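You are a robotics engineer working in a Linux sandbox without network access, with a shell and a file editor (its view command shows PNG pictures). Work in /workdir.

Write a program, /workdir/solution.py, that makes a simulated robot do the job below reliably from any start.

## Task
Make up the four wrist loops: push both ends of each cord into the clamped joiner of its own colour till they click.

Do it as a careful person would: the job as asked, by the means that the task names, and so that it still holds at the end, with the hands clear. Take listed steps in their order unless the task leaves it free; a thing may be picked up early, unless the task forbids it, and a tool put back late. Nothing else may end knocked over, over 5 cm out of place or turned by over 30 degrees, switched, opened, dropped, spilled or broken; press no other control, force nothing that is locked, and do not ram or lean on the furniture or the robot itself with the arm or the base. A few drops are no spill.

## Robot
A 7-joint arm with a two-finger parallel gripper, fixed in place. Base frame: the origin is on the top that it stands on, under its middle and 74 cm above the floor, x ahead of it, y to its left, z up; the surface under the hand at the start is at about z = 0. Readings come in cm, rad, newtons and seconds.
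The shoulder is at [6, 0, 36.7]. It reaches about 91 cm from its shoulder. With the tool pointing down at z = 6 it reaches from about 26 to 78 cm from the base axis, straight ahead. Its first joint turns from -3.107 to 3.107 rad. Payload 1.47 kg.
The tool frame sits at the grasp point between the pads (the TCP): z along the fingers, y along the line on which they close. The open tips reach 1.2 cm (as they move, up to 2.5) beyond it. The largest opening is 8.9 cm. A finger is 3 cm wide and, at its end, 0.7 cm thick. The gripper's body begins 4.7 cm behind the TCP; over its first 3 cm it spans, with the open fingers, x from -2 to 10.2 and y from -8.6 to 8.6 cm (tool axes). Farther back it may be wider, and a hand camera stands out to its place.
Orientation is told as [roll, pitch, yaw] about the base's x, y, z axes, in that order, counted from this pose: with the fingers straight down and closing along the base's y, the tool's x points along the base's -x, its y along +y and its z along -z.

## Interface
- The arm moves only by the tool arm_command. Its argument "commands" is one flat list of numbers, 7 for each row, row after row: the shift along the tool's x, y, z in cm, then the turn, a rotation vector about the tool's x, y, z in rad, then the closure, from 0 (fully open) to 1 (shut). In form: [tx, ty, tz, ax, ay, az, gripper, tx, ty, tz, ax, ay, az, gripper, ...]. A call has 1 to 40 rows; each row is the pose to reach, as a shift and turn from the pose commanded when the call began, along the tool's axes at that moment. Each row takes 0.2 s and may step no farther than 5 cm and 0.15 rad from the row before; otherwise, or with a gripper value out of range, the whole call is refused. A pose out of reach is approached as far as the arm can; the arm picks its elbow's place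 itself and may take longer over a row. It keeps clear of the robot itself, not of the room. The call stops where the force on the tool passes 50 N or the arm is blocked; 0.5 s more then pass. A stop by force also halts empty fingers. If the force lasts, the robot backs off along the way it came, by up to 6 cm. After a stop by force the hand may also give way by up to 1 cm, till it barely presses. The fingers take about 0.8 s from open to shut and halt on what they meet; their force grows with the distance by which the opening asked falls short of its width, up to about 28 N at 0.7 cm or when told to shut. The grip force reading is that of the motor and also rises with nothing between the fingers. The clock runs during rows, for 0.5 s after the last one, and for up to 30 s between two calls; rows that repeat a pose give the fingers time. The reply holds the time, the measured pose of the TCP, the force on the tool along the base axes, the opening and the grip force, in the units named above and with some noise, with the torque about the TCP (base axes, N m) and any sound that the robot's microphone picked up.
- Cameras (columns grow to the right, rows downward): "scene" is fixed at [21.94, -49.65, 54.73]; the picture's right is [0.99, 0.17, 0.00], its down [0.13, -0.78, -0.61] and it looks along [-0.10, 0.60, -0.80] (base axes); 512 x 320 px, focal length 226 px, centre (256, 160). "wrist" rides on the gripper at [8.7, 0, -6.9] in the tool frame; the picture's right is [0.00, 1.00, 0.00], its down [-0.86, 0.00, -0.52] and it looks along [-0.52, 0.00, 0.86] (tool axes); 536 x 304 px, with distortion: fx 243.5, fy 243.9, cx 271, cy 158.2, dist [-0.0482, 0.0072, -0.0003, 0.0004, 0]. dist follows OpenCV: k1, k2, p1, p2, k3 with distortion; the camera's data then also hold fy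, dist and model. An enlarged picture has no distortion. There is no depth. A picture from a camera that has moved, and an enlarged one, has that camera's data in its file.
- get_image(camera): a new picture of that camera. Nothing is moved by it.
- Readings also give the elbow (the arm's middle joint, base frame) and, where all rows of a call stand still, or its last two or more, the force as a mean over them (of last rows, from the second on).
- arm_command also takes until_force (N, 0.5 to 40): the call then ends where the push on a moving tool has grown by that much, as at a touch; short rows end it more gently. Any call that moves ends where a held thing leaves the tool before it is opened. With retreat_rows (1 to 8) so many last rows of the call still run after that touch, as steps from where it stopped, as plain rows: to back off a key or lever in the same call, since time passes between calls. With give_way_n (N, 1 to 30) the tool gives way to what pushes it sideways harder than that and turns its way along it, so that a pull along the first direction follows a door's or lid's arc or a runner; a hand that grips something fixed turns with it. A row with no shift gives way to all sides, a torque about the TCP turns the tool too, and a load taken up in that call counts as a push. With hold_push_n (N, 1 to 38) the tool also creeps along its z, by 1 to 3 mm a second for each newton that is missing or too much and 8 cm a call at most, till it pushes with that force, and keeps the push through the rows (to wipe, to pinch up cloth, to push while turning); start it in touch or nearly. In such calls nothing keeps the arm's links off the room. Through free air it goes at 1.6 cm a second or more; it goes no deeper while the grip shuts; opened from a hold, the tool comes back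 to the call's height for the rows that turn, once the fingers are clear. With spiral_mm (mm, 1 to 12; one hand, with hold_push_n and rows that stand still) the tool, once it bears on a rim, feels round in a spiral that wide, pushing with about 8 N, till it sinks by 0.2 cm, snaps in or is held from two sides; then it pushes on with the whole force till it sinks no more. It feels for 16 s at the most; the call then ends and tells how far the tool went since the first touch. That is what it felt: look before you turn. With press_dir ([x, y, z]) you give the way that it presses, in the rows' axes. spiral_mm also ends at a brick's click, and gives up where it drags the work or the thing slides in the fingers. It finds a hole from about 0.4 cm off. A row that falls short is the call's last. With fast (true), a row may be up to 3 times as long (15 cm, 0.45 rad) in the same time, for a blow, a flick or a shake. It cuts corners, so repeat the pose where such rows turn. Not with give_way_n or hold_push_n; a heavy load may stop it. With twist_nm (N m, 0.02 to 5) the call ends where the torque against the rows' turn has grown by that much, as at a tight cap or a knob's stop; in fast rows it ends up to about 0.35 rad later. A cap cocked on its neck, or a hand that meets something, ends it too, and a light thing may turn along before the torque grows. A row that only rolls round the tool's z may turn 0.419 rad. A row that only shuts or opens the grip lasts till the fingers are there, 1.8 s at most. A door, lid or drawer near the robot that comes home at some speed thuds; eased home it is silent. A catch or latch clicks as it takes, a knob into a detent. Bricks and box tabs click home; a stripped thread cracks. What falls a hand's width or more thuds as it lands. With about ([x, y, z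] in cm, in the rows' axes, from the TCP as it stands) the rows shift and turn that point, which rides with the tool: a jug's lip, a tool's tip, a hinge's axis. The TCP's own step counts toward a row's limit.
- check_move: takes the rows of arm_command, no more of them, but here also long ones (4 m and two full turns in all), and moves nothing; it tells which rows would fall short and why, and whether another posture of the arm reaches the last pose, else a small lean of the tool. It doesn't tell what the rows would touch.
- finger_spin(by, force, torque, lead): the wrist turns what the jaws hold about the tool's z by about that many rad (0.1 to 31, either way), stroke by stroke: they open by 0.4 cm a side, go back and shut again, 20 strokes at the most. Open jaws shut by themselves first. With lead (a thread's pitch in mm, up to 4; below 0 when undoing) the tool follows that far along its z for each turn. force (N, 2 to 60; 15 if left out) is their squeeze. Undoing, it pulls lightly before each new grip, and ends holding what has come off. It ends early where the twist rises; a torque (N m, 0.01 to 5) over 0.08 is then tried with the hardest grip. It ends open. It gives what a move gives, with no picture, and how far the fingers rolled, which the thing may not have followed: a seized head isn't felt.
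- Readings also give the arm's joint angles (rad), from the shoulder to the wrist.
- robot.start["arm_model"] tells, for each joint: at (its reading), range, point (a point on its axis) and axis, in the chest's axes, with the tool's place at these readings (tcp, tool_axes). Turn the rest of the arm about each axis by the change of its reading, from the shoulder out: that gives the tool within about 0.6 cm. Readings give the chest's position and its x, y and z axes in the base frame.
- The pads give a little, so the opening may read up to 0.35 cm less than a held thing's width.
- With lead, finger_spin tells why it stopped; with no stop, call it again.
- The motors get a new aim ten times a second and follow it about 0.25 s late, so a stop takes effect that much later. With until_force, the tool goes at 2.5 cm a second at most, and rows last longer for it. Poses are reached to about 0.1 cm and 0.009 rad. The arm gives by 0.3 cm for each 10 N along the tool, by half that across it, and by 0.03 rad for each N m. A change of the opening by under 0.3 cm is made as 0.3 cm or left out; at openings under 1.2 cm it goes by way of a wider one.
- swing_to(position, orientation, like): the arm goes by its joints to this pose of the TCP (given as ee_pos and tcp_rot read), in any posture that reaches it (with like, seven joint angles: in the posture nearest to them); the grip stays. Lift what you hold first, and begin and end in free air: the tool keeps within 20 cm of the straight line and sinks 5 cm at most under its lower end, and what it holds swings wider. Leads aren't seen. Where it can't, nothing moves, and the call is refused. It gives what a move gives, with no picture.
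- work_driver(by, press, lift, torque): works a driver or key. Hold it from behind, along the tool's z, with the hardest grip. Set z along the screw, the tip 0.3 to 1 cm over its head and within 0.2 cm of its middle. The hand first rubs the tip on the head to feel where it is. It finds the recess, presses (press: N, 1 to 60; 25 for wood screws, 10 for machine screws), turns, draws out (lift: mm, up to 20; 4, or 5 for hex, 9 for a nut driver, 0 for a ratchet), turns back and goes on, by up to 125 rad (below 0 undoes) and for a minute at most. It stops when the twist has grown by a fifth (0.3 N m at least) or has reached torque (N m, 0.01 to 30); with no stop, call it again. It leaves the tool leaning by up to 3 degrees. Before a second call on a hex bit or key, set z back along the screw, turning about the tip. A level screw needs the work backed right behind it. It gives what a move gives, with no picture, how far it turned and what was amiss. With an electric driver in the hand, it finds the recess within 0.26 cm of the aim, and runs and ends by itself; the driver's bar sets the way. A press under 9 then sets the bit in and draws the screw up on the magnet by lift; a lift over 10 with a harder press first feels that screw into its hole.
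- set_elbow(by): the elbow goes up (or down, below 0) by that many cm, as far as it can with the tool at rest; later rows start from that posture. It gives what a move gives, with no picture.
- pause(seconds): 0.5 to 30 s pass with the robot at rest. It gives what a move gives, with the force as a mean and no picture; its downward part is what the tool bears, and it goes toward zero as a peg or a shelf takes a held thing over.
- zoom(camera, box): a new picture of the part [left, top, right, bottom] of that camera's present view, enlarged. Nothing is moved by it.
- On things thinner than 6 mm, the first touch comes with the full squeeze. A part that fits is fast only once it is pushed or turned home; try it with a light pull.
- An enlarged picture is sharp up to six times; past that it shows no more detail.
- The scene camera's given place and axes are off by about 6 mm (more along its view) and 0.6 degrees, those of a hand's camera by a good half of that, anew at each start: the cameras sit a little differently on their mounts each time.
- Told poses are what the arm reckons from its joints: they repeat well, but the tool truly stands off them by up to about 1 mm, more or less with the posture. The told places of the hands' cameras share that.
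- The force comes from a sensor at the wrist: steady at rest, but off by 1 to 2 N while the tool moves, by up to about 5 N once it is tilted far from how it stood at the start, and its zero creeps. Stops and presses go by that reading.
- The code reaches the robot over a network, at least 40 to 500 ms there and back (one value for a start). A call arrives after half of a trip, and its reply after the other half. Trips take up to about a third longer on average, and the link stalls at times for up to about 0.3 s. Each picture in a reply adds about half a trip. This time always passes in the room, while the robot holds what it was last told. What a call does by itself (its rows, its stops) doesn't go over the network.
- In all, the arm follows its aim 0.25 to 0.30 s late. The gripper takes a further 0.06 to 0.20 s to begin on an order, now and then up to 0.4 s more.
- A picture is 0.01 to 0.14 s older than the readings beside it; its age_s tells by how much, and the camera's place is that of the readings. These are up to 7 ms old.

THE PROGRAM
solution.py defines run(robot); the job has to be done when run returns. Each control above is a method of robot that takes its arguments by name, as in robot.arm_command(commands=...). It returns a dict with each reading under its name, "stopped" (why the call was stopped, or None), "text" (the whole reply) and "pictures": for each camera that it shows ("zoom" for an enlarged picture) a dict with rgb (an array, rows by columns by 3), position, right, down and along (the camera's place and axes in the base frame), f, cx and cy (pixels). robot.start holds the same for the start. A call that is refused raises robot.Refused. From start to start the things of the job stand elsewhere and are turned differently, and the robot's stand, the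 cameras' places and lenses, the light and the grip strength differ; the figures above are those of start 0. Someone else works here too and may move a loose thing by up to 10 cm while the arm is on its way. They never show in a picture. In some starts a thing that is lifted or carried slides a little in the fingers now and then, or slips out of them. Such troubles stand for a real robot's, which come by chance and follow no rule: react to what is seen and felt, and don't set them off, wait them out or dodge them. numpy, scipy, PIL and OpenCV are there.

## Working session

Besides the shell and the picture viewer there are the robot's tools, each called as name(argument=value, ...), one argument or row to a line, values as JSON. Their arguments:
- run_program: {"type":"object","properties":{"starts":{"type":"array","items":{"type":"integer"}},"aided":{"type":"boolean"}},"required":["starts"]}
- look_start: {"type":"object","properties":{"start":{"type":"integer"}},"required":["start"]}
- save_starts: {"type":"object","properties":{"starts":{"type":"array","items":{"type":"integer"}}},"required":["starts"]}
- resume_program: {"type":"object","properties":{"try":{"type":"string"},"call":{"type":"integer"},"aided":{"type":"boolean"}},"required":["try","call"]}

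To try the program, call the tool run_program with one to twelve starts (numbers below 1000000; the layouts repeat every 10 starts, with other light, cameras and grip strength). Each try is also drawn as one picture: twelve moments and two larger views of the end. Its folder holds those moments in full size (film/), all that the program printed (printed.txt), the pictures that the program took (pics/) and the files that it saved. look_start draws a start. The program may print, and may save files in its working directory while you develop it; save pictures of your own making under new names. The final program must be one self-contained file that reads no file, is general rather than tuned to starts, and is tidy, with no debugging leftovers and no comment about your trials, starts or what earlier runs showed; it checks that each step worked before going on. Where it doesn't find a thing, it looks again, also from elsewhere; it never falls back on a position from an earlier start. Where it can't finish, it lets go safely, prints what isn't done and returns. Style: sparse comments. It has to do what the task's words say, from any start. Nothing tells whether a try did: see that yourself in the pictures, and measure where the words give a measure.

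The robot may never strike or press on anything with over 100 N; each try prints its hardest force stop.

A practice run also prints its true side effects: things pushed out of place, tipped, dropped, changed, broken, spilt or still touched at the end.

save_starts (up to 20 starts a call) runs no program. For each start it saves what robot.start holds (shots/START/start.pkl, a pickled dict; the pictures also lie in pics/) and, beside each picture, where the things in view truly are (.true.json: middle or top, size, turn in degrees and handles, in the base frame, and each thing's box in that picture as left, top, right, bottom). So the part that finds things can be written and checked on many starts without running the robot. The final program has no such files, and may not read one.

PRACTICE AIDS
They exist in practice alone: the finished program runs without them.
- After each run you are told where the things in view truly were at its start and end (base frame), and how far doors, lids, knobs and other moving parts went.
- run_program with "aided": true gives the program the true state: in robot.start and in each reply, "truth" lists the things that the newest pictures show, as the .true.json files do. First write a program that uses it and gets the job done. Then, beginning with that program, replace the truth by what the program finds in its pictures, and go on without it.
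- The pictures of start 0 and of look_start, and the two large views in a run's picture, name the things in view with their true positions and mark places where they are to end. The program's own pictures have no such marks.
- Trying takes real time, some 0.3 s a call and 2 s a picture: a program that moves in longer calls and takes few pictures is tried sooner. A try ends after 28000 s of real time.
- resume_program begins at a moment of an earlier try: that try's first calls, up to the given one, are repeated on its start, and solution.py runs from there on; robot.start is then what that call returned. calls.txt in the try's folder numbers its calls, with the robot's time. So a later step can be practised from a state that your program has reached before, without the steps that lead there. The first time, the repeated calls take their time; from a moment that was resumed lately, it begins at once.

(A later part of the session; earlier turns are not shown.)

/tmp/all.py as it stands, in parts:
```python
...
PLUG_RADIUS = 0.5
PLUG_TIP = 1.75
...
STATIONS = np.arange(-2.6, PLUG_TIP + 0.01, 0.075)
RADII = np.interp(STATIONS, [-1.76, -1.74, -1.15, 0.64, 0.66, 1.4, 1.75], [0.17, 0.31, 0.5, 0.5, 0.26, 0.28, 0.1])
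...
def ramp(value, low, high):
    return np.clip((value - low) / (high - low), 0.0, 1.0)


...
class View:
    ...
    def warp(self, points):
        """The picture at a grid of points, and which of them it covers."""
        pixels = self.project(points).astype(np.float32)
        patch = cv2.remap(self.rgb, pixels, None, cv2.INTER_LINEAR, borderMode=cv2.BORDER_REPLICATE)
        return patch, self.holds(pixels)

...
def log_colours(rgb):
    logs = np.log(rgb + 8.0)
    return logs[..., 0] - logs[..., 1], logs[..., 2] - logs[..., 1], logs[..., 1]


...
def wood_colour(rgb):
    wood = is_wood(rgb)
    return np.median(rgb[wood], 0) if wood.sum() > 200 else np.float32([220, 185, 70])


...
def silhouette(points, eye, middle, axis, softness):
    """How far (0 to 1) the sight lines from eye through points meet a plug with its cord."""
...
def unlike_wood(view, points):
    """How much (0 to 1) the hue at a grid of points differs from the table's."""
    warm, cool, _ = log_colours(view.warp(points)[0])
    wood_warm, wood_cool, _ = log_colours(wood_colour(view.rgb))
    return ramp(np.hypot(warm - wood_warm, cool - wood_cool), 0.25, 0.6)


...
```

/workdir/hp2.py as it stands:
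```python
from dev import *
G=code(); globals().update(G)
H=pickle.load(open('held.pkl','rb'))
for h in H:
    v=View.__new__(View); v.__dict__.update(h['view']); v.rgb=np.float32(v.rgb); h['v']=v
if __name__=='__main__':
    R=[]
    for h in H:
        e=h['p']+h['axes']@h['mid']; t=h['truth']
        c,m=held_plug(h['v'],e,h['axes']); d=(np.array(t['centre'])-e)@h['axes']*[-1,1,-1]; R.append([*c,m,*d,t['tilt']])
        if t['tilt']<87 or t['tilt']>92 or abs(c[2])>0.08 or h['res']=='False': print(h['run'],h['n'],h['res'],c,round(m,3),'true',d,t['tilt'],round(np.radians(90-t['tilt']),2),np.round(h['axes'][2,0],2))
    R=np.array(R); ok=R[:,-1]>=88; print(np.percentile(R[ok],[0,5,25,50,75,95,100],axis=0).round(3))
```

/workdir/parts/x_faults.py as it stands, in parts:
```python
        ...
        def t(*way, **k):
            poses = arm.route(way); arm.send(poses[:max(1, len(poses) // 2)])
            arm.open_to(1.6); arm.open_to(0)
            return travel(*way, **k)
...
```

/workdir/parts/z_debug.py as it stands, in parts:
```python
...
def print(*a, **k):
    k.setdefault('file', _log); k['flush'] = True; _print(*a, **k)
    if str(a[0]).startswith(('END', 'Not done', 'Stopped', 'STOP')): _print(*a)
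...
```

View /workdir/pics/m.png

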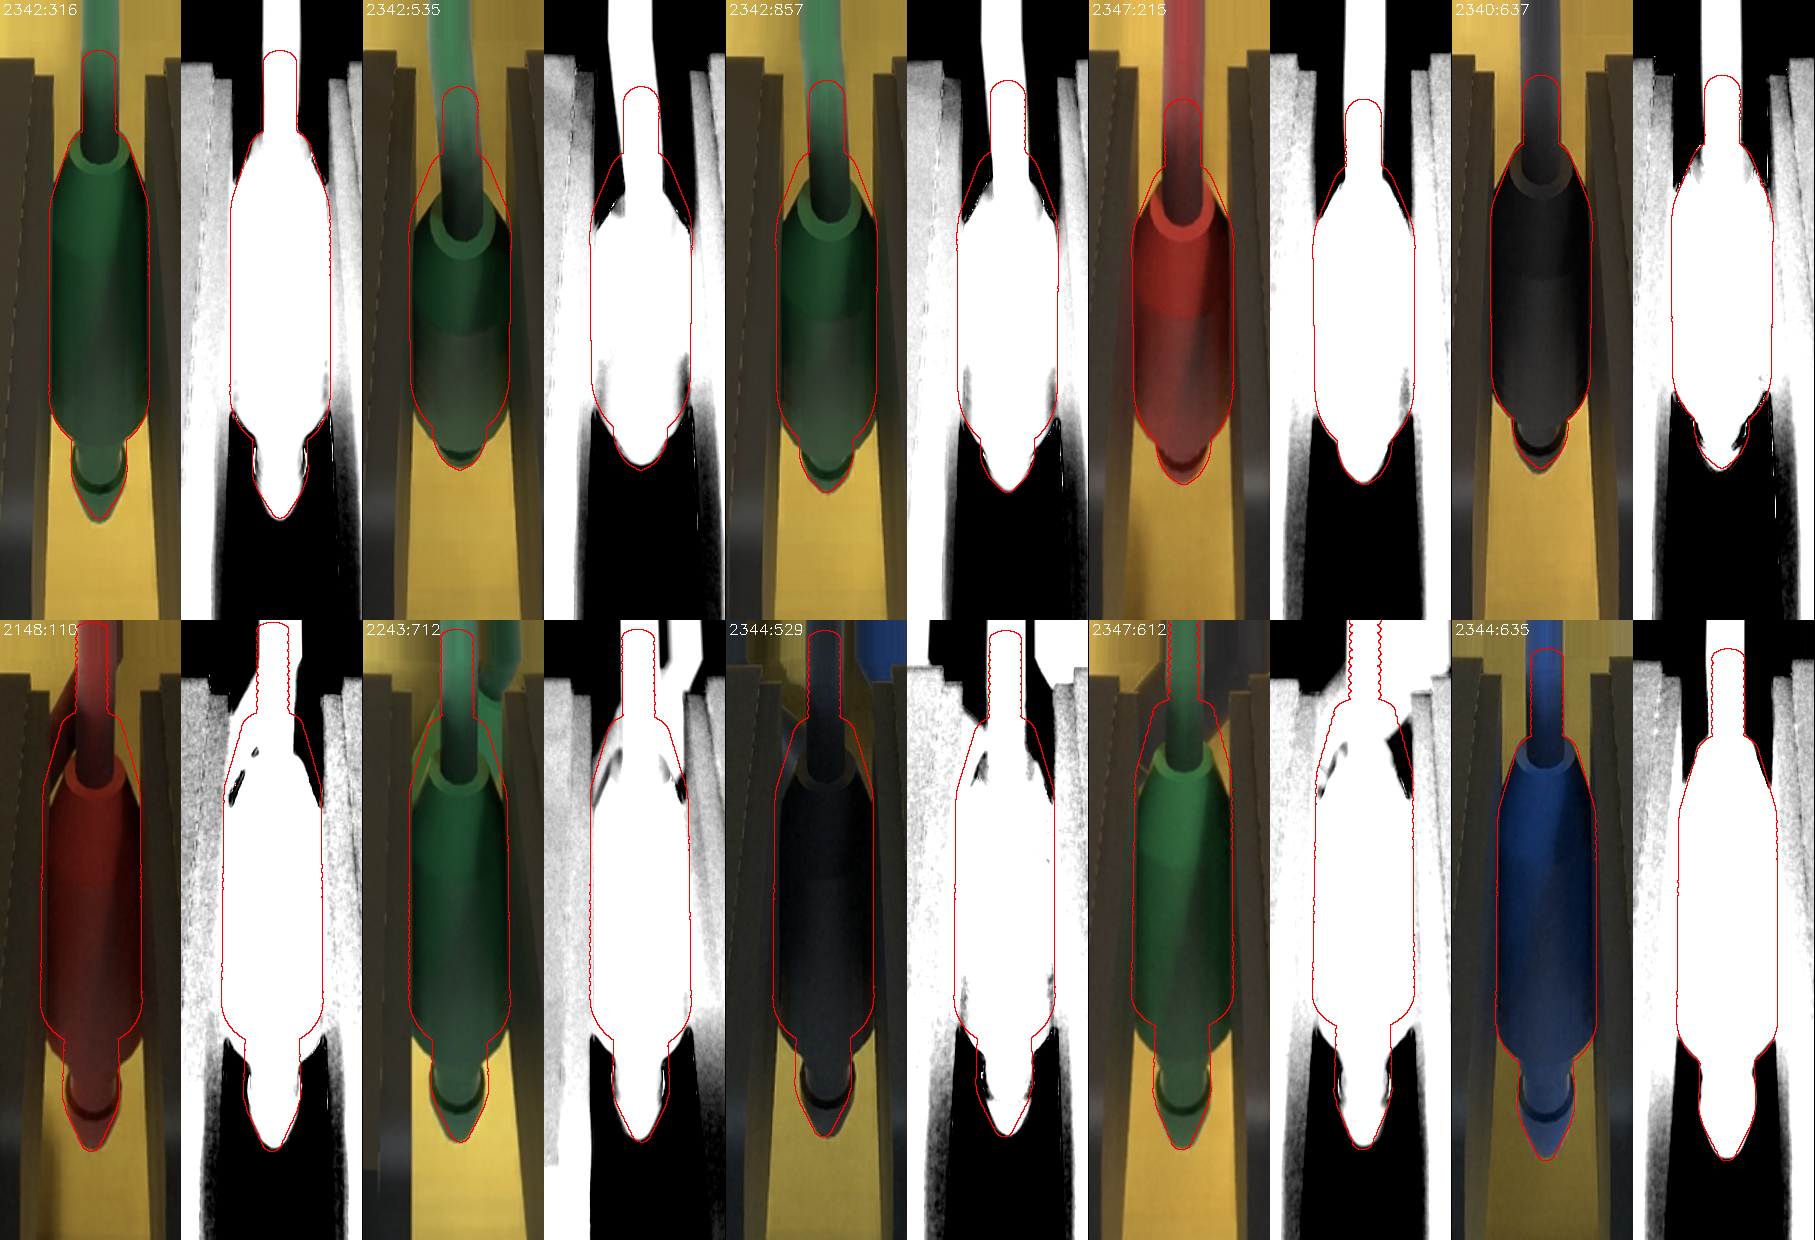

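```bash
cd /workdir && cat > hp4.py <<'EOF'
from hp2 import *
import multiprocessing as mp
ST=np.arange(-4.0, PLUG_TIP + 0.01, 0.075); ST=ST-ST[-1]+1.7
G['STATIONS']=STATIONS=np.arange(-3.8, PLUG_TIP + 0.01, 0.075)
G['RADII']=RADII=np.interp(STATIONS, [-1.76, -1.74, -1.15, 0.64, 0.66, 1.4, 1.75], [0.17, 0.31, 0.5, 0.5, 0.26, 0.28, 0.1])
def held(view, middle, axes, W=0.5, back=-2.2, wide=0.4):
    axis, aside, up = (axes * [-1, 1, -1]).T
    ahead, across = np.meshgrid(np.arange(back, 2.6, 0.04), np.arange(-wide, wide+.01, 0.04))
    points = middle + ahead[..., None] * axis + across[..., None] * aside
    shown = unlike_wood(view, points).ravel()
    def pose(change):
        pitch=change[2]
        rest=np.max((RADII*np.cos(pitch)-STATIONS*np.sin(pitch))[RADII!=0.17])-PLUG_RADIUS
        return middle + change[0] * axis + change[1] * aside+rest*up, axis * np.cos(pitch) + up * np.sin(pitch)
    def misses(change):
        m=silhouette(points.reshape(-1, 3), view.position, *pose(change), 0.05) - shown
        return np.where(m>0,m,W*m)
    start = min(([shift, 0.0, pitch] for shift in np.arange(-0.8, 0.81, 0.2) for pitch in (-0.35,-0.15, 0.0, 0.15)),
                key=lambda change: np.sum(misses(change) ** 2))
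    best = least_squares(lambda change: misses(change - 1), np.add(start, 1), diff_step=1e-2, max_nfev=15)
    return best.x-1, np.mean(best.fun ** 2), pose(best.x-1)
def one(a):
    i,kw=a; h=H[i]; e=h['p']+h['axes']@h['mid']; t=h['truth']; S=np.array([-1,1,-1])
    c,m,(mid,ax)=held(h['v'],e,h['axes'],**kw); p=np.radians(t['tilt']-90)
    tip=(np.array(t['centre'])-e)@h['axes']*S+1.75*np.array([np.cos(p),0,np.sin(p)])
    return [*c,m,p,*((mid+1.75*ax-e)@h['axes']*S-tip)]
if __name__=='__main__':
    for kw in eval(sys.argv[1]):
        with mp.Pool() as P: R=np.array(P.map(one,[(i,kw) for i in range(len(H))]))
        err=R[:,2]-R[:,4]; print(kw,'err',np.percentile(err,[0,2,10,50,90,98,100]).round(3),'misfit',np.percentile(R[:,3],[50,90,99]).round(3), 'tip',np.percentile(R[:,5:],[2,50,98],axis=0).T.round(2).tolist())
        for h,r,e in zip(H,R,err):
            if abs(e)>0.08 or (r[4]<-0.1 and len(sys.argv)>2): print('  ',h['run'],h['n'],h['res'],r.round(2),r[3].round(3))
EOF
nproc; time python3 hp4.py "[dict(W=1),dict(W=0.6),dict(W=0.4),dict(W=0.25)]" v
```

```text
2
{'W': 1} err [-0.13 -0.03 -0.01  0.01  0.04  0.09  0.16] misfit [0.01 0.03 0.04] tip [[-0.18, 0.03, 0.23], [-0.12, 0.04, 0.16], [-0.11, 0.02, 0.19]]
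   021_start48 110 - [-0.18  0.01  0.12  0.04  0.   -0.19 -0.03  0.36] 0.038
   022_start43 712 True [-0.28  0.04  0.12  0.02  0.   -0.27  0.06  0.31] 0.024
   022_start44 208 True [ 0.08  0.04 -0.09  0.01 -0.12 -0.    0.1  -0.01] 0.008
   023_start40 637 False [-0.15 -0.02 -0.18  0.01 -0.17  0.07 -0.01 -0.04] 0.015
   023_start40 701 False [ 0.02  0.   -0.18  0.01 -0.17  0.03 -0.01 -0.06] 0.015
   023_start41 387 inj [-0.16  0.06 -0.13  0.04  0.   -0.26 -0.04 -0.04] 0.038
   023_start42 535 False [-0.01  0.06 -0.32  0.01 -0.31  0.1   0.09 -0.04] 0.012
   023_start42 625 False [ 0.1   0.08 -0.32  0.02 -0.3   0.11  0.17 -0.07] 0.017
   023_start42 721 - [ 0.96  0.05 -0.14  0.1  -0.3   0.29  0.07  0.07] 0.097
   023_start42 857 False [ 0.11  0.1  -0.22  0.03 -0.23  0.08  0.17 -0.09] 0.026
   023_start44 529 True [-0.41  0.07  0.15  0.05  0.   -0.54  0.06  0.4 ] 0.048
   023_start47 215 False [ 0.06  0.04 -0.23  0.01 -0.24  0.12  0.11 -0.01] 0.008
   023_start47 612 - [-0.36  0.03  0.18  0.04  0.05 -0.3   0.03  0.32] 0.036
   023_start47 833 False [ 0.05  0.06 -0.08  0.01 -0.1   0.14  0.07 -0.06] 0.008
   023_start47 896 False [ 0.12  0.04 -0.14  0.01 -0.16  0.2   0.05 -0.01] 0.008
   023_start49 658 True [ 0.12  0.03 -0.12  0.01 -0.14  0.14 -0.06  0.07] 0.011
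{'W': 0.6} err [-0.17 -0.15 -0.12 -0.    0.02  0.04  0.1 ] misfit [0.01 0.02 0.03] tip [[-0.18, 0.01, 0.22], [-0.12, 0.04, 0.17], [-0.21, -0.02, 0.11]]
   021_start40 254 True [-0.   -0.1  -0.09  0.02  0.    0.05 -0.05 -0.12] 0.018
   021_start40 295 True [-0.03 -0.09 -0.1   0.02  0.    0.06 -0.04 -0.16] 0.019
   021_start41 251 True [-0.11  0.   -0.16  0.02  0.   -0.15 -0.02 -0.18] 0.018
   021_start41 299 True [-0.08  0.   -0.14  0.02  0.   -0.05  0.   -0.13] 0.018
   021_start42 368 True [-0.05  0.01 -0.12  0.01  0.   -0.01  0.15 -0.15] 0.014
   021_start42 408 True [-0.01  0.06 -0.09  0.01  0.    0.05  0.13 -0.21] 0.014
   021_start43 249 True [-0.01  0.06 -0.09  0.02  0.03 -0.04  0.05 -0.16] 0.017
   021_start43 295 True [-0.02  0.02 -0.12  0.02  0.   -0.03  0.04 -0.17] 0.017
   021_start44 301 True [-0.11  0.06 -0.11  0.02  0.05 -0.18  0.06 -0.15] 0.018
   021_start44 347 True [-0.02  0.07 -0.13  0.02  0.   -0.18  0.14 -0.16] 0.02
   021_start45 213 True [ 0.04 -0.   -0.1   0.02  0.    0.25  0.03 -0.24] 0.016
   021_start45 257 True [-0.   -0.01 -0.1   0.01  0.    0.13  0.04 -0.24] 0.014
   021_start46 350 True [-0.01 -0.06 -0.11  0.02  0.   -0.08 -0.06 -0.12] 0.017
   021_start46 393 True [-0.2  -0.06 -0.13  0.02  0.   -0.18 -0.04 -0.12] 0.017
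   021_start47 272 True [-0.1   0.05 -0.13  0.02  0.   -0.11  0.06 -0.21] 0.017
   021_start47 315 True [-0.12  0.04 -0.11  0.01  0.   -0.13  0.06 -0.18] 0.014
   021_start48 282 True [-0.1   0.03 -0.12  0.02  0.    0.    0.01 -0.05] 0.015
   021_start49 359 True [-0.19  0.04 -0.12  0.02  0.   -0.04  0.04 -0.13] 0.016
   021_start49 408 True [-0.14  0.   -0.13  0.02  0.   -0.16 -0.   -0.15] 0.017
   022_start41 313 True [-0.07  0.01 -0.15  0.02  0.   -0.14 -0.02 -0.21] 0.02
   022_start41 359 inj [-0.07 -0.03 -0.16  0.02  0.   -0.18 -0.02 -0.18] 0.017
   022_start41 389 True [-0.03 -0.04 -0.09  0.01  0.   -0.06 -0.08 -0.15] 0.014
   022_start42 413 True [-0.02  0.04 -0.13  0.02  0.    0.01  0.08 -0.19] 0.015
   022_start42 455 True [-0.1   0.07 -0.12  0.02  0.   -0.01  0.14 -0.12] 0.017
   022_start43 480 inj [-0.    0.06 -0.1   0.02  0.   -0.03  0.06 -0.08] 0.015
   022_start43 564 True [-0.1   0.02 -0.12  0.02  0.   -0.02 -0.01 -0.09] 0.015
   022_start43 712 True [-0.27  0.04  0.11  0.02  0.   -0.25  0.07  0.27] 0.017
   022_start43 747 True [ 0.1   0.05 -0.09  0.01  0.02  0.05  0.   -0.13] 0.015
   022_start44 208 True [ 0.07  0.04 -0.1   0.   -0.12 -0.01  0.11 -0.02] 0.005
   022_start44 639 True [-0.03  0.05 -0.11  0.02  0.03 -0.12  0.13 -0.14] 0.017
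   022_start44 684 True [-0.01  0.06 -0.09  0.02  0.   -0.08  0.06 -0.13] 0.015
   022_start46 387 True [ 0.05 -0.06 -0.09  0.02  0.   -0.03 -0.12 -0.1 ] 0.015
   022_start46 433 True [-0.09 -0.09 -0.1   0.02  0.   -0.03 -0.06 -0.09] 0.019
   022_start48 354 True [-0.05  0.09 -0.13  0.02  0.   -0.1   0.04 -0.17] 0.021
   022_start48 400 inj [-0.09  0.04 -0.13  0.02  0.   -0.08  0.08 -0.16] 0.016
   023_start40 381 inj [-0.04  0.02 -0.11  0.01  0.   -0.06  0.02 -0.14] 0.014
   023_start40 412 True [ 0.01 -0.   -0.09  0.02  0.    0.   -0.02 -0.14] 0.025
   023_start40 637 False [-0.2  -0.02 -0.24  0.01 -0.17 -0.   -0.01 -0.1 ] 0.009
   023_start40 701 False [-0.03  0.   -0.23  0.01 -0.17 -0.04 -0.01 -0.12] 0.009
   023_start40 791 True [ 0.    0.   -0.11  0.01 -0.02 -0.03  0.   -0.11] 0.013
   023_start41 341 True [-0.1  -0.01 -0.15  0.02  0.   -0.14 -0.03 -0.21] 0.019
   023_start41 387 inj [-0.19  0.06 -0.18  0.02  0.   -0.3  -0.03 -0.09] 0.021
   023_start41 694 True [-0.08 -0.02 -0.15  0.02  0.   -0.06 -0.   -0.2 ] 0.02
   023_start42 410 True [ 0.05  0.08 -0.09  0.02  0.    0.12  0.11 -0.15] 0.019
   023_start42 450 True [ 0.01  0.08 -0.08  0.02  0.    0.08  0.09 -0.18] 0.017
   023_start42 535 False [-0.03  0.07 -0.33  0.01 -0.31  0.08  0.09 -0.05] 0.007
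   023_start42 625 False [ 0.08  0.09 -0.33  0.01 -0.3   0.09  0.18 -0.08] 0.01
   023_start42 721 - [ 0.95  0.06 -0.21  0.06 -0.3   0.26  0.08 -0.01] 0.057
   023_start42 857 False [ 0.1   0.11 -0.24  0.01 -0.23  0.06  0.17 -0.11] 0.013
   023_start43 304 True [-0.12  0.04 -0.15  0.02  0.   -0.16  0.07 -0.09] 0.016
   023_start43 349 inj [-0.01  0.05 -0.11  0.02  0.02 -0.    0.04 -0.2 ] 0.015
   023_start43 514 True [-0.16  0.07 -0.13  0.02  0.   -0.09  0.04 -0.1 ] 0.016
   023_start44 497 inj [-0.03  0.06 -0.11  0.02  0.   -0.12  0.16 -0.16] 0.016
   023_start45 189 True [ 0.05  0.01 -0.12  0.02  0.    0.12  0.12 -0.23] 0.017
   023_start45 252 inj [ 0.05 -0.   -0.12  0.02  0.    0.09  0.11 -0.25] 0.017
   023_start46 334 True [-0.09 -0.06 -0.11  0.02  0.   -0.14 -0.12 -0.14] 0.015
   023_start46 450 inj [-0.1  -0.01 -0.13  0.02 -0.02 -0.12 -0.   -0.17] 0.016
   023_start46 570 True [-0.16 -0.02 -0.13  0.01 -0.02 -0.15 -0.02 -0.12] 0.013
   023_start47 215 False [ 0.05  0.04 -0.25  0.01 -0.24  0.1   0.11 -0.02] 0.005
   023_start47 514 inj [ 0.03  0.02 -0.1   0.01  0.    0.1   0.11 -0.15] 0.014
   023_start47 833 False [ 0.05  0.06 -0.09  0.01 -0.1   0.13  0.08 -0.08] 0.006
   023_start47 896 False [ 0.11  0.04 -0.15  0.01 -0.16  0.19  0.05 -0.03] 0.005
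   023_start48 338 True [-0.04  0.06 -0.14  0.02  0.   -0.12  0.06 -0.14] 0.018
   023_start48 405 inj [-0.01  0.03 -0.13  0.02  0.   -0.01  0.1  -0.12] 0.017
   023_start48 568 True [-0.08  0.06 -0.11  0.02  0.   -0.04  0.04 -0.1 ] 0.016
   023_start49 515 True [-0.01  0.   -0.11  0.02  0.    0.13 -0.07 -0.08] 0.015
   023_start49 658 True [ 0.11  0.03 -0.14  0.01 -0.14  0.12 -0.06  0.05] 0.007
{'W': 0.4} err [-0.23 -0.2  -0.15 -0.03  0.01  0.02  0.09] misfit [0.01 0.01 0.01] tip [[-0.22, -0.01, 0.19], [-0.12, 0.04, 0.17], [-0.26, -0.06, 0.07]]
   021_start40 254 True [-0.04 -0.1  -0.13  0.01  0.    0.   -0.06 -0.16] 0.012
   021_start40 295 True [-0.08 -0.09 -0.14  0.01  0.    0.   -0.05 -0.21] 0.012
   021_start41 251 True [-0.14  0.01 -0.2   0.01  0.   -0.19 -0.02 -0.23] 0.011
   021_start41 299 True [-0.1   0.01 -0.18  0.01  0.   -0.09  0.   -0.17] 0.012
   021_start41 341 True [-0.13 -0.03 -0.14  0.01  0.   -0.15  0.02 -0.14] 0.01
   021_start41 385 True [-0.14  0.01 -0.13  0.01  0.   -0.14 -0.02 -0.2 ] 0.009
   021_start42 243 True [-0.09  0.04 -0.08  0.01  0.   -0.07  0.11 -0.15] 0.007
   021_start42 368 True [-0.07  0.   -0.14  0.01  0.   -0.04  0.15 -0.19] 0.008
   021_start42 408 True [-0.03  0.06 -0.12  0.01  0.    0.02  0.13 -0.24] 0.009
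   021_start43 249 True [-0.05  0.06 -0.12  0.01  0.03 -0.08  0.05 -0.2 ] 0.011
   021_start43 295 True [-0.05  0.01 -0.14  0.01  0.   -0.07  0.03 -0.2 ] 0.011
   021_start44 301 True [-0.15  0.06 -0.15  0.01  0.05 -0.22  0.06 -0.19] 0.011
   021_start44 347 True [-0.06  0.07 -0.17  0.01  0.   -0.23  0.14 -0.21] 0.013
   021_start45 213 True [ 0.01 -0.01 -0.14  0.01  0.    0.2   0.03 -0.29] 0.009
   021_start45 257 True [-0.03 -0.02 -0.13  0.01  0.    0.1   0.04 -0.28] 0.008
   021_start46 350 True [-0.04 -0.06 -0.14  0.01  0.   -0.12 -0.06 -0.17] 0.011
   021_start46 393 True [-0.24 -0.06 -0.17  0.01  0.   -0.23 -0.04 -0.16] 0.01
   021_start47 272 True [-0.15  0.05 -0.17  0.01  0.   -0.16  0.06 -0.26] 0.01
   021_start47 315 True [-0.16  0.04 -0.15  0.01  0.   -0.18  0.06 -0.23] 0.009
   021_start47 355 True [-0.12  0.07 -0.09  0.01  0.03 -0.14  0.12 -0.19] 0.009
   021_start47 395 True [-0.13  0.04 -0.12  0.01 -0.02 -0.17  0.1  -0.08] 0.008
   021_start48 282 True [-0.13  0.03 -0.15  0.01  0.   -0.03  0.01 -0.09] 0.009
   021_start48 350 True [-0.13  0.02 -0.13  0.01  0.    0.01  0.03 -0.14] 0.009
   021_start49 359 True [-0.21  0.05 -0.16  0.01  0.   -0.07  0.04 -0.17] 0.009
   021_start49 408 True [-0.16  0.   -0.16  0.01  0.   -0.18 -0.   -0.19] 0.01
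   022_start41 313 True [-0.11  0.01 -0.2   0.01  0.   -0.2  -0.02 -0.27] 0.012
   022_start41 359 inj [-0.09 -0.03 -0.2   0.01  0.   -0.21 -0.02 -0.24] 0.01
   022_start41 389 True [-0.07 -0.04 -0.14  0.01  0.   -0.11 -0.08 -0.2 ] 0.01
   022_start41 430 True [-0.21 -0.03 -0.16  0.01 -0.02 -0.18  0.01 -0.18] 0.01
   022_start42 413 True [-0.05  0.04 -0.16  0.01  0.   -0.02  0.08 -0.22] 0.009
   022_start42 455 True [-0.13  0.07 -0.15  0.01  0.   -0.04  0.15 -0.16] 0.01
   022_start43 480 inj [-0.03  0.06 -0.13  0.01  0.   -0.06  0.06 -0.11] 0.01
   022_start43 564 True [-0.12  0.02 -0.15  0.01  0.   -0.05 -0.02 -0.13] 0.01
   022_start43 712 True [-0.24  0.04  0.09  0.01  0.   -0.22  0.07  0.22] 0.013
   022_start43 747 True [ 0.07  0.05 -0.13  0.01  0.02  0.01 -0.   -0.18] 0.009
   022_start44 208 True [ 0.06  0.04 -0.12  0.   -0.12 -0.03  0.11 -0.04] 0.003
   022_start44 639 True [-0.06  0.05 -0.14  0.01  0.03 -0.16  0.13 -0.18] 0.01
   022_start44 684 True [-0.03  0.06 -0.12  0.01  0.   -0.1   0.07 -0.17] 0.01
   022_start46 387 True [ 0.02 -0.06 -0.12  0.01  0.   -0.07 -0.12 -0.14] 0.009
   022_start46 433 True [-0.12 -0.09 -0.13  0.01  0.   -0.07 -0.07 -0.13] 0.011
   022_start48 354 True [-0.09  0.09 -0.18  0.01  0.   -0.15  0.04 -0.23] 0.012
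   022_start48 400 inj [-0.12  0.04 -0.17  0.01  0.   -0.11  0.08 -0.2 ] 0.01
   023_start40 381 inj [-0.06  0.03 -0.14  0.01  0.   -0.08  0.02 -0.17] 0.009
   023_start40 412 True [-0.01 -0.   -0.14  0.01  0.   -0.03 -0.01 -0.19] 0.013
   023_start40 637 False [-0.23 -0.02 -0.27  0.01 -0.17 -0.05 -0.01 -0.14] 0.005
   023_start40 701 False [-0.05 -0.   -0.26  0.01 -0.17 -0.08 -0.01 -0.15] 0.006
   023_start40 791 True [-0.02  0.01 -0.15  0.01 -0.02 -0.06  0.   -0.15] 0.008
   023_start41 341 True [-0.13 -0.01 -0.2   0.01  0.   -0.18 -0.03 -0.26] 0.012
   023_start41 387 inj [-0.23  0.07 -0.23  0.01  0.   -0.36 -0.03 -0.15] 0.013
   023_start41 415 True [-0.05 -0.01 -0.13  0.01  0.   -0.08  0.   -0.12] 0.009
   023_start41 459 True [-0.08  0.01 -0.14  0.01  0.   -0.09  0.05 -0.21] 0.01
   023_start41 694 True [-0.11 -0.02 -0.19  0.01  0.   -0.11 -0.   -0.25] 0.013
   023_start42 410 True [ 0.01  0.09 -0.14  0.01  0.    0.07  0.11 -0.2 ] 0.012
   023_start42 450 True [-0.02  0.08 -0.13  0.01  0.    0.05  0.09 -0.24] 0.01
   023_start42 535 False [-0.05  0.07 -0.34  0.01 -0.31  0.06  0.09 -0.05] 0.005
   023_start42 625 False [ 0.07  0.09 -0.33  0.01 -0.3   0.07  0.18 -0.08] 0.007
   023_start42 721 - [ 0.89  0.08 -0.29  0.04 -0.3   0.17  0.1  -0.11] 0.037
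   023_start42 857 False [ 0.08  0.11 -0.26  0.01 -0.23  0.04  0.18 -0.13] 0.008
   023_start43 304 True [-0.15  0.04 -0.18  0.01  0.   -0.19  0.07 -0.13] 0.01
   023_start43 349 inj [-0.03  0.04 -0.13  0.01  0.02 -0.03  0.04 -0.23] 0.01
   023_start43 378 True [-0.07  0.04 -0.08  0.01  0.   -0.08  0.1  -0.06] 0.008
   023_start43 430 True [-0.07  0.04 -0.09  0.01  0.   -0.14  0.02 -0.13] 0.007
   023_start43 514 True [-0.22  0.07 -0.18  0.01  0.   -0.16  0.03 -0.15] 0.01
   023_start44 453 inj [-0.06  0.04 -0.08  0.01  0.   -0.13  0.15 -0.05] 0.007
   023_start44 497 inj [-0.05  0.06 -0.13  0.01  0.   -0.15  0.16 -0.2 ] 0.01
   023_start44 529 True [-0.14  0.09 -0.09  0.02  0.   -0.25  0.08 -0.12] 0.017
   023_start45 189 True [ 0.03  0.01 -0.15  0.01  0.    0.09  0.12 -0.27] 0.01
   023_start45 252 inj [ 0.03 -0.01 -0.15  0.01  0.    0.06  0.11 -0.28] 0.01
   023_start46 334 True [-0.12 -0.06 -0.14  0.01  0.   -0.18 -0.12 -0.19] 0.009
   023_start46 450 inj [-0.13 -0.01 -0.17  0.01 -0.02 -0.17 -0.   -0.22] 0.009
   023_start46 570 True [-0.18 -0.03 -0.16  0.01 -0.02 -0.17 -0.02 -0.15] 0.008
   023_start47 215 False [ 0.03  0.04 -0.26  0.   -0.24  0.08  0.11 -0.04] 0.004
   023_start47 514 inj [ 0.    0.02 -0.13  0.01  0.    0.06  0.11 -0.2 ] 0.009
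   023_start47 570 True [ 0.01  0.07 -0.19  0.01 -0.09  0.04  0.1  -0.1 ] 0.008
   023_start47 833 False [ 0.02  0.07 -0.12  0.   -0.1   0.11  0.08 -0.1 ] 0.004
   023_start47 896 False [ 0.1   0.05 -0.17  0.   -0.16  0.17  0.05 -0.05] 0.004
   023_start48 338 True [-0.08  0.06 -0.18  0.01  0.   -0.16  0.06 -0.19] 0.011
   023_start48 405 inj [-0.04  0.04 -0.16  0.01  0.   -0.05  0.1  -0.17] 0.011
   023_start48 432 True [-0.09  0.05 -0.09  0.01  0.   -0.14  0.08 -0.07] 0.009
   023_start48 473 True [ 0.02  0.05 -0.09  0.01  0.   -0.05  0.09 -0.1 ] 0.01
   023_start48 568 True [-0.11  0.06 -0.14  0.01  0.   -0.08  0.04 -0.14] 0.01
   023_start49 430 True [-0.16  0.01 -0.08  0.01  0.   -0.04  0.01 -0.03] 0.01
   023_start49 468 True [-0.12 -0.03 -0.14  0.01  0.    0.01 -0.07 -0.08] 0.009
   023_start49 515 True [-0.03  0.   -0.14  0.01  0.    0.1  -0.07 -0.12] 0.009
   023_start49 658 True [ 0.08  0.03 -0.17  0.   -0.14  0.09 -0.06  0.01] 0.005
{'W': 0.25} err [-0.27 -0.24 -0.21 -0.1  -0.01  0.    0.  ] misfit [0.   0.01 0.01] tip [[-0.28, -0.07, 0.16], [-0.12, 0.03, 0.17], [-0.32, -0.13, 0.02]]
   021_start40 254 True [-0.11 -0.11 -0.19  0.01  0.   -0.09 -0.06 -0.24] 0.007
   021_start40 295 True [-0.16 -0.1  -0.19  0.01  0.   -0.09 -0.06 -0.28] 0.006
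   021_start40 336 True [-0.12 -0.09 -0.18  0.01  0.   -0.1  -0.05 -0.16] 0.005
   021_start40 380 True [-0.14 -0.08 -0.16  0.    0.   -0.14 -0.03 -0.23] 0.005
   021_start41 209 True [-0.18  0.02 -0.11  0.    0.   -0.17  0.03 -0.11] 0.004
   021_start41 251 True [-0.19  0.   -0.24  0.01  0.   -0.26 -0.02 -0.28] 0.006
   021_start41 299 True [-0.16  0.01 -0.24  0.01  0.   -0.17  0.01 -0.24] 0.006
   021_start41 341 True [-0.19 -0.02 -0.2   0.01  0.   -0.22  0.02 -0.2 ] 0.006
   021_start41 385 True [-0.21  0.01 -0.19  0.01  0.   -0.22 -0.01 -0.27] 0.005
   021_start42 243 True [-0.17  0.03 -0.15  0.    0.   -0.17  0.11 -0.23] 0.004
   021_start42 290 True [ 0.05  0.04 -0.09  0.    0.    0.03  0.12 -0.25] 0.004
   021_start42 368 True [-0.11  0.   -0.19  0.    0.   -0.09  0.15 -0.24] 0.004
   021_start42 408 True [-0.11  0.05 -0.19  0.    0.   -0.07  0.13 -0.32] 0.005
   021_start43 249 True [-0.15  0.05 -0.19  0.01  0.03 -0.19  0.04 -0.28] 0.007
   021_start43 295 True [-0.1   0.   -0.19  0.01  0.   -0.13  0.02 -0.25] 0.007
   021_start43 334 True [-0.12  0.03 -0.15  0.    0.   -0.04 -0.01 -0.25] 0.005
   021_start43 390 True [-0.07  0.   -0.12  0.    0.   -0.04  0.02 -0.16] 0.005
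   021_start44 301 True [-0.21  0.06 -0.2   0.01  0.05 -0.3   0.06 -0.25] 0.006
   021_start44 347 True [-0.12  0.07 -0.22  0.01  0.   -0.3   0.14 -0.26] 0.008
   021_start44 410 True [-0.13  0.02 -0.17  0.   -0.03 -0.22  0.06 -0.19] 0.005
   021_start44 450 True [-0.17  0.05 -0.14  0.01  0.   -0.24  0.11 -0.23] 0.006
   021_start45 213 True [-0.03 -0.01 -0.18  0.    0.    0.16  0.02 -0.34] 0.005
   021_start45 257 True [-0.06 -0.02 -0.16  0.    0.    0.07  0.04 -0.31] 0.004
   021_start45 295 True [ 0.   -0.02 -0.11  0.    0.    0.06  0.06 -0.21] 0.004
   021_start45 330 True [-0.02 -0.03 -0.13  0.    0.    0.08  0.11 -0.27] 0.004
   021_start46 261 True [-0.15 -0.09 -0.16  0.    0.   -0.17 -0.14 -0.26] 0.005
   021_start46 303 True [-0.12 -0.06 -0.1   0.    0.   -0.04 -0.12 -0.16] 0.004
   021_start46 350 True [-0.09 -0.06 -0.19  0.01  0.   -0.18 -0.06 -0.22] 0.006
   021_start46 393 True [-0.29 -0.06 -0.22  0.01  0.   -0.3  -0.04 -0.22] 0.006
   021_start47 64 True [-0.21  0.08 -0.14  0.01  0.05 -0.26  0.1  -0.25] 0.006
   021_start47 101 True [-0.02  0.06 -0.08  0.    0.   -0.07  0.09 -0.16] 0.005
   021_start47 272 True [-0.2   0.05 -0.21  0.01  0.   -0.23  0.07 -0.31] 0.006
   021_start47 315 True [-0.22  0.04 -0.2   0.    0.   -0.25  0.06 -0.29] 0.004
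   021_start47 355 True [-0.22  0.07 -0.17  0.01  0.03 -0.26  0.12 -0.28] 0.005
   021_start47 395 True [-0.21  0.04 -0.18  0.   -0.02 -0.27  0.1  -0.16] 0.004
   021_start48 282 True [-0.19  0.03 -0.21  0.    0.   -0.1   0.01 -0.15] 0.005
   021_start48 350 True [-0.16  0.02 -0.16  0.01  0.   -0.03  0.03 -0.18] 0.005
   021_start48 390 True [-0.17  0.05 -0.15  0.    0.   -0.11  0.08 -0.13] 0.005
   021_start48 433 True [ 0.04  0.03 -0.1   0.01  0.    0.05  0.   -0.11] 0.005
   021_start49 288 True [-0.21  0.07 -0.11  0.    0.   -0.1  -0.03 -0.13] 0.004
   021_start49 323 True [-0.22  0.01 -0.15  0.   -0.02 -0.24 -0.04 -0.07] 0.004
   021_start49 359 True [-0.25  0.04 -0.2   0.    0.   -0.12  0.04 -0.22] 0.005
   021_start49 408 True [-0.19 -0.   -0.2   0.    0.   -0.22 -0.   -0.23] 0.005
   022_start41 313 True [-0.16  0.01 -0.25  0.01  0.   -0.27 -0.02 -0.32] 0.007
   022_start41 359 inj [-0.14 -0.03 -0.24  0.01  0.   -0.28 -0.02 -0.28] 0.005
   022_start41 389 True [-0.14 -0.03 -0.22  0.01  0.   -0.21 -0.08 -0.29] 0.005
   022_start41 430 True [-0.28 -0.02 -0.23  0.01 -0.02 -0.27  0.02 -0.26] 0.006
   022_start42 307 True [-0.17  0.07 -0.14  0.    0.   -0.07  0.11 -0.18] 0.004
   022_start42 351 inj [ 0.01  0.07 -0.11  0.    0.    0.02  0.13 -0.18] 0.004
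   022_start42 413 True [-0.1   0.03 -0.21  0.    0.   -0.1   0.08 -0.28] 0.004
   022_start42 455 True [-0.18  0.07 -0.2   0.    0.   -0.11  0.14 -0.22] 0.005
   022_start43 480 inj [-0.1   0.04 -0.19  0.01  0.   -0.14  0.05 -0.19] 0.006
   022_start43 564 True [-0.16  0.01 -0.18  0.01  0.   -0.1  -0.02 -0.17] 0.006
   022_start43 674 inj [-0.2   0.07 -0.15  0.    0.   -0.17  0.08 -0.14] 0.004
   022_start43 712 True [-0.14  0.04 -0.15  0.01  0.   -0.13  0.07 -0.21] 0.006
   022_start43 747 True [ 0.05  0.04 -0.15  0.01  0.02 -0.01 -0.01 -0.2 ] 0.006
   022_start44 208 True [ 0.04  0.04 -0.14  0.   -0.12 -0.05  0.11 -0.07] 0.002
   022_start44 562 inj [-0.05  0.06 -0.15  0.   -0.05 -0.11  0.12 -0.17] 0.004
   022_start44 602 True [-0.18  0.07 -0.13  0.    0.   -0.19  0.09 -0.07] 0.005
   022_start44 639 True [-0.12  0.05 -0.19  0.01  0.03 -0.24  0.13 -0.23] 0.005
   022_start44 684 True [-0.08  0.07 -0.18  0.01  0.   -0.17  0.07 -0.23] 0.005
   022_start46 320 True [-0.1  -0.04 -0.13  0.    0.   -0.15 -0.12 -0.13] 0.005
   022_start46 359 inj [-0.17 -0.04 -0.12  0.    0.   -0.1  -0.1  -0.18] 0.004
   022_start46 387 True [-0.03 -0.06 -0.15  0.01  0.   -0.12 -0.12 -0.18] 0.006
   022_start46 433 True [-0.2  -0.1  -0.19  0.01  0.   -0.16 -0.08 -0.2 ] 0.006
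   022_start46 579 True [-0.14 -0.06 -0.14  0.01  0.   -0.1  -0.06 -0.16] 0.005
   022_start48 135 True [-0.06  0.05 -0.08  0.01  0.02 -0.06  0.03 -0.08] 0.005
   022_start48 354 True [-0.14  0.1  -0.23  0.01  0.   -0.22  0.05 -0.28] 0.007
   022_start48 400 inj [-0.17  0.03 -0.22  0.01  0.   -0.18  0.08 -0.26] 0.006
   022_start48 424 True [-0.2   0.04 -0.17  0.    0.   -0.22  0.03 -0.17] 0.005
   022_start48 459 True [-0.01  0.05 -0.13  0.01  0.   -0.06  0.07 -0.19] 0.006
   023_start40 381 inj [-0.12  0.03 -0.2   0.    0.   -0.16  0.02 -0.24] 0.005
   023_start40 412 True [-0.07 -0.01 -0.19  0.01  0.   -0.11 -0.02 -0.26] 0.006
   023_start40 457 True [-0.05 -0.02 -0.09  0.    0.   -0.03 -0.01 -0.17] 0.005
   023_start40 499 True [-0.1   0.   -0.12  0.01  0.   -0.07 -0.   -0.2 ] 0.005
   023_start40 637 False [-0.24 -0.02 -0.29  0.   -0.17 -0.07 -0.01 -0.16] 0.003
   023_start40 701 False [-0.07 -0.   -0.28  0.   -0.17 -0.1  -0.01 -0.17] 0.004
   023_start40 791 True [-0.06  0.   -0.18  0.   -0.02 -0.1   0.   -0.19] 0.004
   023_start41 69 inj [-0.1  -0.02 -0.08  0.    0.   -0.19 -0.06 -0.06] 0.005
   023_start41 222 True [-0.13 -0.01 -0.13  0.    0.   -0.16  0.   -0.14] 0.004
   023_start41 287 inj [-0.06 -0.02 -0.08  0.    0.   -0.11 -0.03 -0.12] 0.004
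   023_start41 341 True [-0.19 -0.01 -0.25  0.01  0.   -0.27 -0.03 -0.32] 0.007
   023_start41 387 inj [-0.28  0.07 -0.27  0.01  0.   -0.42 -0.02 -0.2 ] 0.008
   023_start41 415 True [-0.09 -0.01 -0.17  0.01  0.   -0.13  0.   -0.17] 0.005
   023_start41 459 True [-0.14  0.01 -0.21  0.01  0.   -0.17  0.05 -0.28] 0.006
   023_start41 694 True [-0.16 -0.02 -0.24  0.01  0.   -0.18 -0.   -0.3 ] 0.008
   023_start42 316 True [-0.14  0.09 -0.15  0.01  0.   -0.1   0.17 -0.28] 0.006
   023_start42 363 inj [ 0.02  0.1  -0.12  0.01  0.   -0.02  0.14 -0.25] 0.006
   023_start42 410 True [-0.04  0.09 -0.19  0.01  0.    0.01  0.11 -0.26] 0.006
   023_start42 450 True [-0.09  0.08 -0.18  0.    0.   -0.04  0.09 -0.3 ] 0.005
   023_start42 535 False [-0.07  0.07 -0.35  0.   -0.31  0.02  0.09 -0.06] 0.004
   023_start42 625 False [ 0.05  0.09 -0.34  0.01 -0.3   0.05  0.18 -0.08] 0.005
   023_start42 721 - [ 0.82  0.08 -0.34  0.02 -0.3   0.08  0.11 -0.13] 0.024
   023_start42 857 False [ 0.06  0.11 -0.28  0.   -0.23  0.    0.18 -0.15] 0.005
   023_start43 73 inj [-0.12  0.08 -0.07  0.    0.02 -0.08  0.03 -0.05] 0.004
   023_start43 304 True [-0.2   0.04 -0.22  0.01  0.   -0.25  0.06 -0.17] 0.006
   023_start43 349 inj [-0.1   0.03 -0.19  0.01  0.02 -0.11  0.03 -0.3 ] 0.006
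   023_start43 378 True [-0.17  0.04 -0.16  0.    0.   -0.2   0.09 -0.15] 0.005
   023_start43 430 True [-0.11  0.03 -0.14  0.    0.   -0.2   0.02 -0.18] 0.004
   023_start43 514 True [-0.27  0.06 -0.22  0.    0.   -0.22  0.03 -0.2 ] 0.005
   023_start44 410 True [-0.06  0.1  -0.1   0.    0.   -0.09  0.1  -0.11] 0.005
   023_start44 453 inj [-0.15  0.04 -0.16  0.    0.   -0.23  0.15 -0.13] 0.004
   023_start44 497 inj [-0.13  0.07 -0.2   0.01  0.   -0.25  0.16 -0.27] 0.006
   023_start44 529 True [-0.15  0.1  -0.17  0.01  0.   -0.28  0.09 -0.22] 0.007
   023_start45 189 True [-0.01  0.01 -0.19  0.01  0.    0.04  0.12 -0.32] 0.006
   023_start45 252 inj [-0.02 -0.01 -0.2   0.01  0.   -0.01  0.1  -0.34] 0.006
   023_start45 303 True [ 0.02 -0.03 -0.13  0.    0.   -0.    0.11 -0.29] 0.005
   023_start45 346 inj [ 0.   -0.03 -0.12  0.    0.    0.02  0.05 -0.28] 0.004
   023_start45 747 True [-0.11 -0.03 -0.11  0.    0.   -0.04  0.02 -0.22] 0.005
   023_start46 334 True [-0.17 -0.07 -0.19  0.    0.   -0.25 -0.12 -0.24] 0.005
   023_start46 450 inj [-0.19 -0.02 -0.21  0.   -0.02 -0.23 -0.01 -0.26] 0.005
   023_start46 480 True [-0.18 -0.07 -0.12  0.    0.   -0.14 -0.05 -0.1 ] 0.004
   023_start46 520 True [-0.13 -0.06 -0.1   0.    0.   -0.16 -0.02 -0.17] 0.004
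   023_start46 570 True [-0.21 -0.03 -0.19  0.   -0.02 -0.22 -0.03 -0.2 ] 0.004
   023_start47 215 False [ 0.01  0.04 -0.28  0.   -0.24  0.05  0.12 -0.06] 0.002
   023_start47 514 inj [-0.03  0.03 -0.16  0.01  0.    0.03  0.11 -0.23] 0.006
   023_start47 570 True [-0.02  0.08 -0.22  0.   -0.09  0.    0.1  -0.14] 0.005
   023_start47 612 - [-0.2   0.03 -0.14  0.01  0.05 -0.13  0.04 -0.34] 0.007
   023_start47 637 True [-0.02  0.05 -0.1   0.01  0.   -0.    0.12 -0.19] 0.006
   023_start47 734 True [ 0.01  0.04 -0.13  0.    0.02  0.04  0.1  -0.31] 0.005
   023_start47 833 False [-0.01  0.07 -0.14  0.   -0.1   0.07  0.08 -0.13] 0.003
   023_start47 896 False [ 0.06  0.05 -0.2   0.   -0.16  0.13  0.05 -0.08] 0.003
   023_start48 338 True [-0.13  0.06 -0.23  0.01  0.   -0.24  0.06 -0.25] 0.006
   023_start48 405 inj [-0.1   0.03 -0.22  0.01  0.   -0.12  0.1  -0.23] 0.006
   023_start48 432 True [-0.19  0.05 -0.17  0.01  0.   -0.26  0.08 -0.16] 0.006
   023_start48 473 True [-0.05  0.05 -0.15  0.01  0.   -0.12  0.09 -0.17] 0.006
   023_start48 568 True [-0.15  0.06 -0.19  0.01  0.   -0.14  0.04 -0.2 ] 0.006
   023_start49 404 inj [-0.12  0.   -0.11  0.    0.    0.01 -0.   -0.08] 0.004
   023_start49 430 True [-0.2   0.   -0.13  0.01  0.   -0.1   0.01 -0.09] 0.005
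   023_start49 468 True [-0.13 -0.03 -0.18  0.01  0.   -0.01 -0.08 -0.13] 0.005
   023_start49 515 True [-0.04  0.   -0.17  0.01  0.    0.08 -0.07 -0.16] 0.005
   023_start49 658 True [ 0.05  0.02 -0.2   0.   -0.14  0.05 -0.06 -0.02] 0.003
real	1m5.610s
user	2m7.304s
sys	0m1.980s
```

```bash
cd /workdir && python3 - <<'EOF'
s=open('hp4.py').read()
s=s.replace("wide=0.4):","wide=0.4, D=(1.0,1.4), hue=(0.25,0.6)):")
s=s.replace("    shown = unlike_wood(view, points).ravel()\n","""    warm, cool, light = log_colours(view.warp(points)[0]); w0,c0,l0=log_colours(wood_colour(view.rgb))
    shown = np.maximum(ramp(np.hypot(warm-w0,cool-c0),*hue), ramp(l0-light,*D)).ravel()
""")
s=s[:s.index("        for h,r,e in zip")]+"        print('   ',[(h['run'][1:3]+h['run'][-2:]+':'+str(h['n']),round(float(e),2)) for h,e in zip(H,err) if abs(e)>0.07][:10])\n"
open('hp4.py','w').write(s)
EOF
python3 hp4.py "[dict(W=1),dict(W=0.7),dict(W=0.5),dict(W=0.7,D=(.8,1.2)),dict(W=0.7,D=(.8,1.2),hue=(.2,.45)),dict(W=0.5,D=(.8,1.2),hue=(.2,.45)),dict(W=0.35,D=(.8,1.2),hue=(.2,.45))]"
```

```text
{'W': 1} err [-0.03 -0.02 -0.01  0.01  0.04  0.09  0.19] misfit [0.01 0.02 0.04] tip [[-0.17, 0.02, 0.21], [-0.12, 0.04, 0.16], [-0.1, 0.03, 0.2]]
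    [('2148:110', 0.12), ('2243:712', 0.12), ('2342:721', 0.19), ('2344:529', 0.15), ('2347:612', 0.12), ('2348:125', 0.07)]
{'W': 0.7} err [-0.13 -0.05 -0.02  0.    0.03  0.05  0.11] misfit [0.01 0.02 0.03] tip [[-0.15, 0.03, 0.22], [-0.12, 0.04, 0.17], [-0.12, 0.0, 0.14]]
    [('2241:359', -0.1), ('2243:712', 0.11), ('2341:387', -0.13), ('2342:721', 0.1), ('2344:529', 0.07), ('2347:612', 0.1)]
{'W': 0.5} err [-0.18 -0.14 -0.09 -0.01  0.02  0.03  0.08] misfit [0.01 0.01 0.02] tip [[-0.15, 0.02, 0.21], [-0.12, 0.04, 0.17], [-0.18, -0.03, 0.09]]
    [('2141:251', -0.15), ('2141:299', -0.13), ('2141:341', -0.09), ('2141:385', -0.09), ('2143:249', -0.09), ('2143:295', -0.09), ('2144:301', -0.1), ('2144:347', -0.1), ('2147:355', -0.08), ('2147:395', -0.07)]
{'W': 0.7, 'D': (0.8, 1.2)} err [-0.1  -0.04 -0.01  0.01  0.03  0.05  0.11] misfit [0.01 0.01 0.03] tip [[-0.15, 0.03, 0.22], [-0.12, 0.03, 0.17], [-0.11, 0.01, 0.14]]
    [('2243:712', 0.11), ('2341:387', -0.09), ('2342:721', 0.1), ('2344:529', 0.07), ('2347:612', 0.11)]
{'W': 0.7, 'D': (0.8, 1.2), 'hue': (0.2, 0.45)} err [-0.07 -0.02 -0.    0.01  0.04  0.06  0.12] misfit [0.01 0.01 0.02] tip [[-0.15, 0.02, 0.21], [-0.12, 0.04, 0.16], [-0.09, 0.03, 0.17]]
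    [('2148:110', 0.07), ('2243:712', 0.12), ('2341:387', -0.07), ('2342:721', 0.1), ('2344:529', 0.09), ('2347:612', 0.11)]
{'W': 0.5, 'D': (0.8, 1.2), 'hue': (0.2, 0.45)} err [-0.13 -0.08 -0.02  0.    0.03  0.04  0.12] misfit [0.01 0.01 0.02] tip [[-0.13, 0.03, 0.22], [-0.12, 0.03, 0.17], [-0.13, 0.01, 0.13]]
    [('2241:313', -0.12), ('2241:359', -0.11), ('2243:712', 0.12), ('2341:341', -0.1), ('2341:387', -0.13), ('2341:694', -0.11), ('2342:721', 0.08)]
{'W': 0.35, 'D': (0.8, 1.2), 'hue': (0.2, 0.45)} err [-0.18 -0.15 -0.06 -0.01  0.02  0.03  0.1 ] misfit [0.01 0.01 0.01] tip [[-0.16, 0.02, 0.2], [-0.12, 0.04, 0.17], [-0.17, -0.03, 0.09]]
    [('2141:251', -0.16), ('2141:299', -0.15), ('2143:249', -0.07), ('2143:295', -0.07), ('2144:301', -0.08), ('2147:355', -0.09), ('2149:408', -0.09), ('2241:313', -0.17), ('2241:359', -0.17), ('2241:430', -0.09)]
```

```bash
cd /workdir && cat mkres.py ed.py; grep -n "STATIONS\|RADII\|unlike_wood" parts/*.py
```

```text
import sys,pickle,numpy as np
D=pickle.load(open(f'runs/{sys.argv[1]}/dbg.pkl','rb'))
open('/tmp/res.py','w').write(f'''

def resumed(robot, closure):
    robot.start = dict(robot.start); robot.start['pictures'] = robot.get_image(camera='wrist')['pictures']
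    job = Job(robot); job.rail = Rail(*{[float(x) for x in D['rail']]}); job.arm.mount = np.array({D['mount'].tolist()}); job.arm.closure = closure
    return job
'''+open(sys.argv[2]).read())
def sub(s,a,b):
    assert s.count(a)==1,(s.count(a),a); return s.replace(a,b)
def cut(s,a,b,new):
    i=s.index(a); j=s.index(b,i) if b else len(s); return s[:i]+new+s[j:]
parts/a_head.py:55:STATIONS = np.arange(-2.6, PLUG_TIP + 0.01, 0.075)
parts/a_head.py:56:RADII = np.interp(STATIONS, [-1.76, -1.74, -1.15, 0.64, 0.66, 1.4, 1.75], [0.17, 0.31, 0.5, 0.5, 0.26, 0.28, 0.1])
parts/c_cords.py:72:    gaps = np.hypot((ahead[..., None] - STATIONS) * stretch[..., None], aside[..., None]) - RADII
parts/c_cords.py:154:def unlike_wood(view, points):
parts/c_cords.py:166:    shown = unlike_wood(view, points).ravel()
parts/e_job.py:486:                filled = unlike_wood(view, barrels).mean(1)
```

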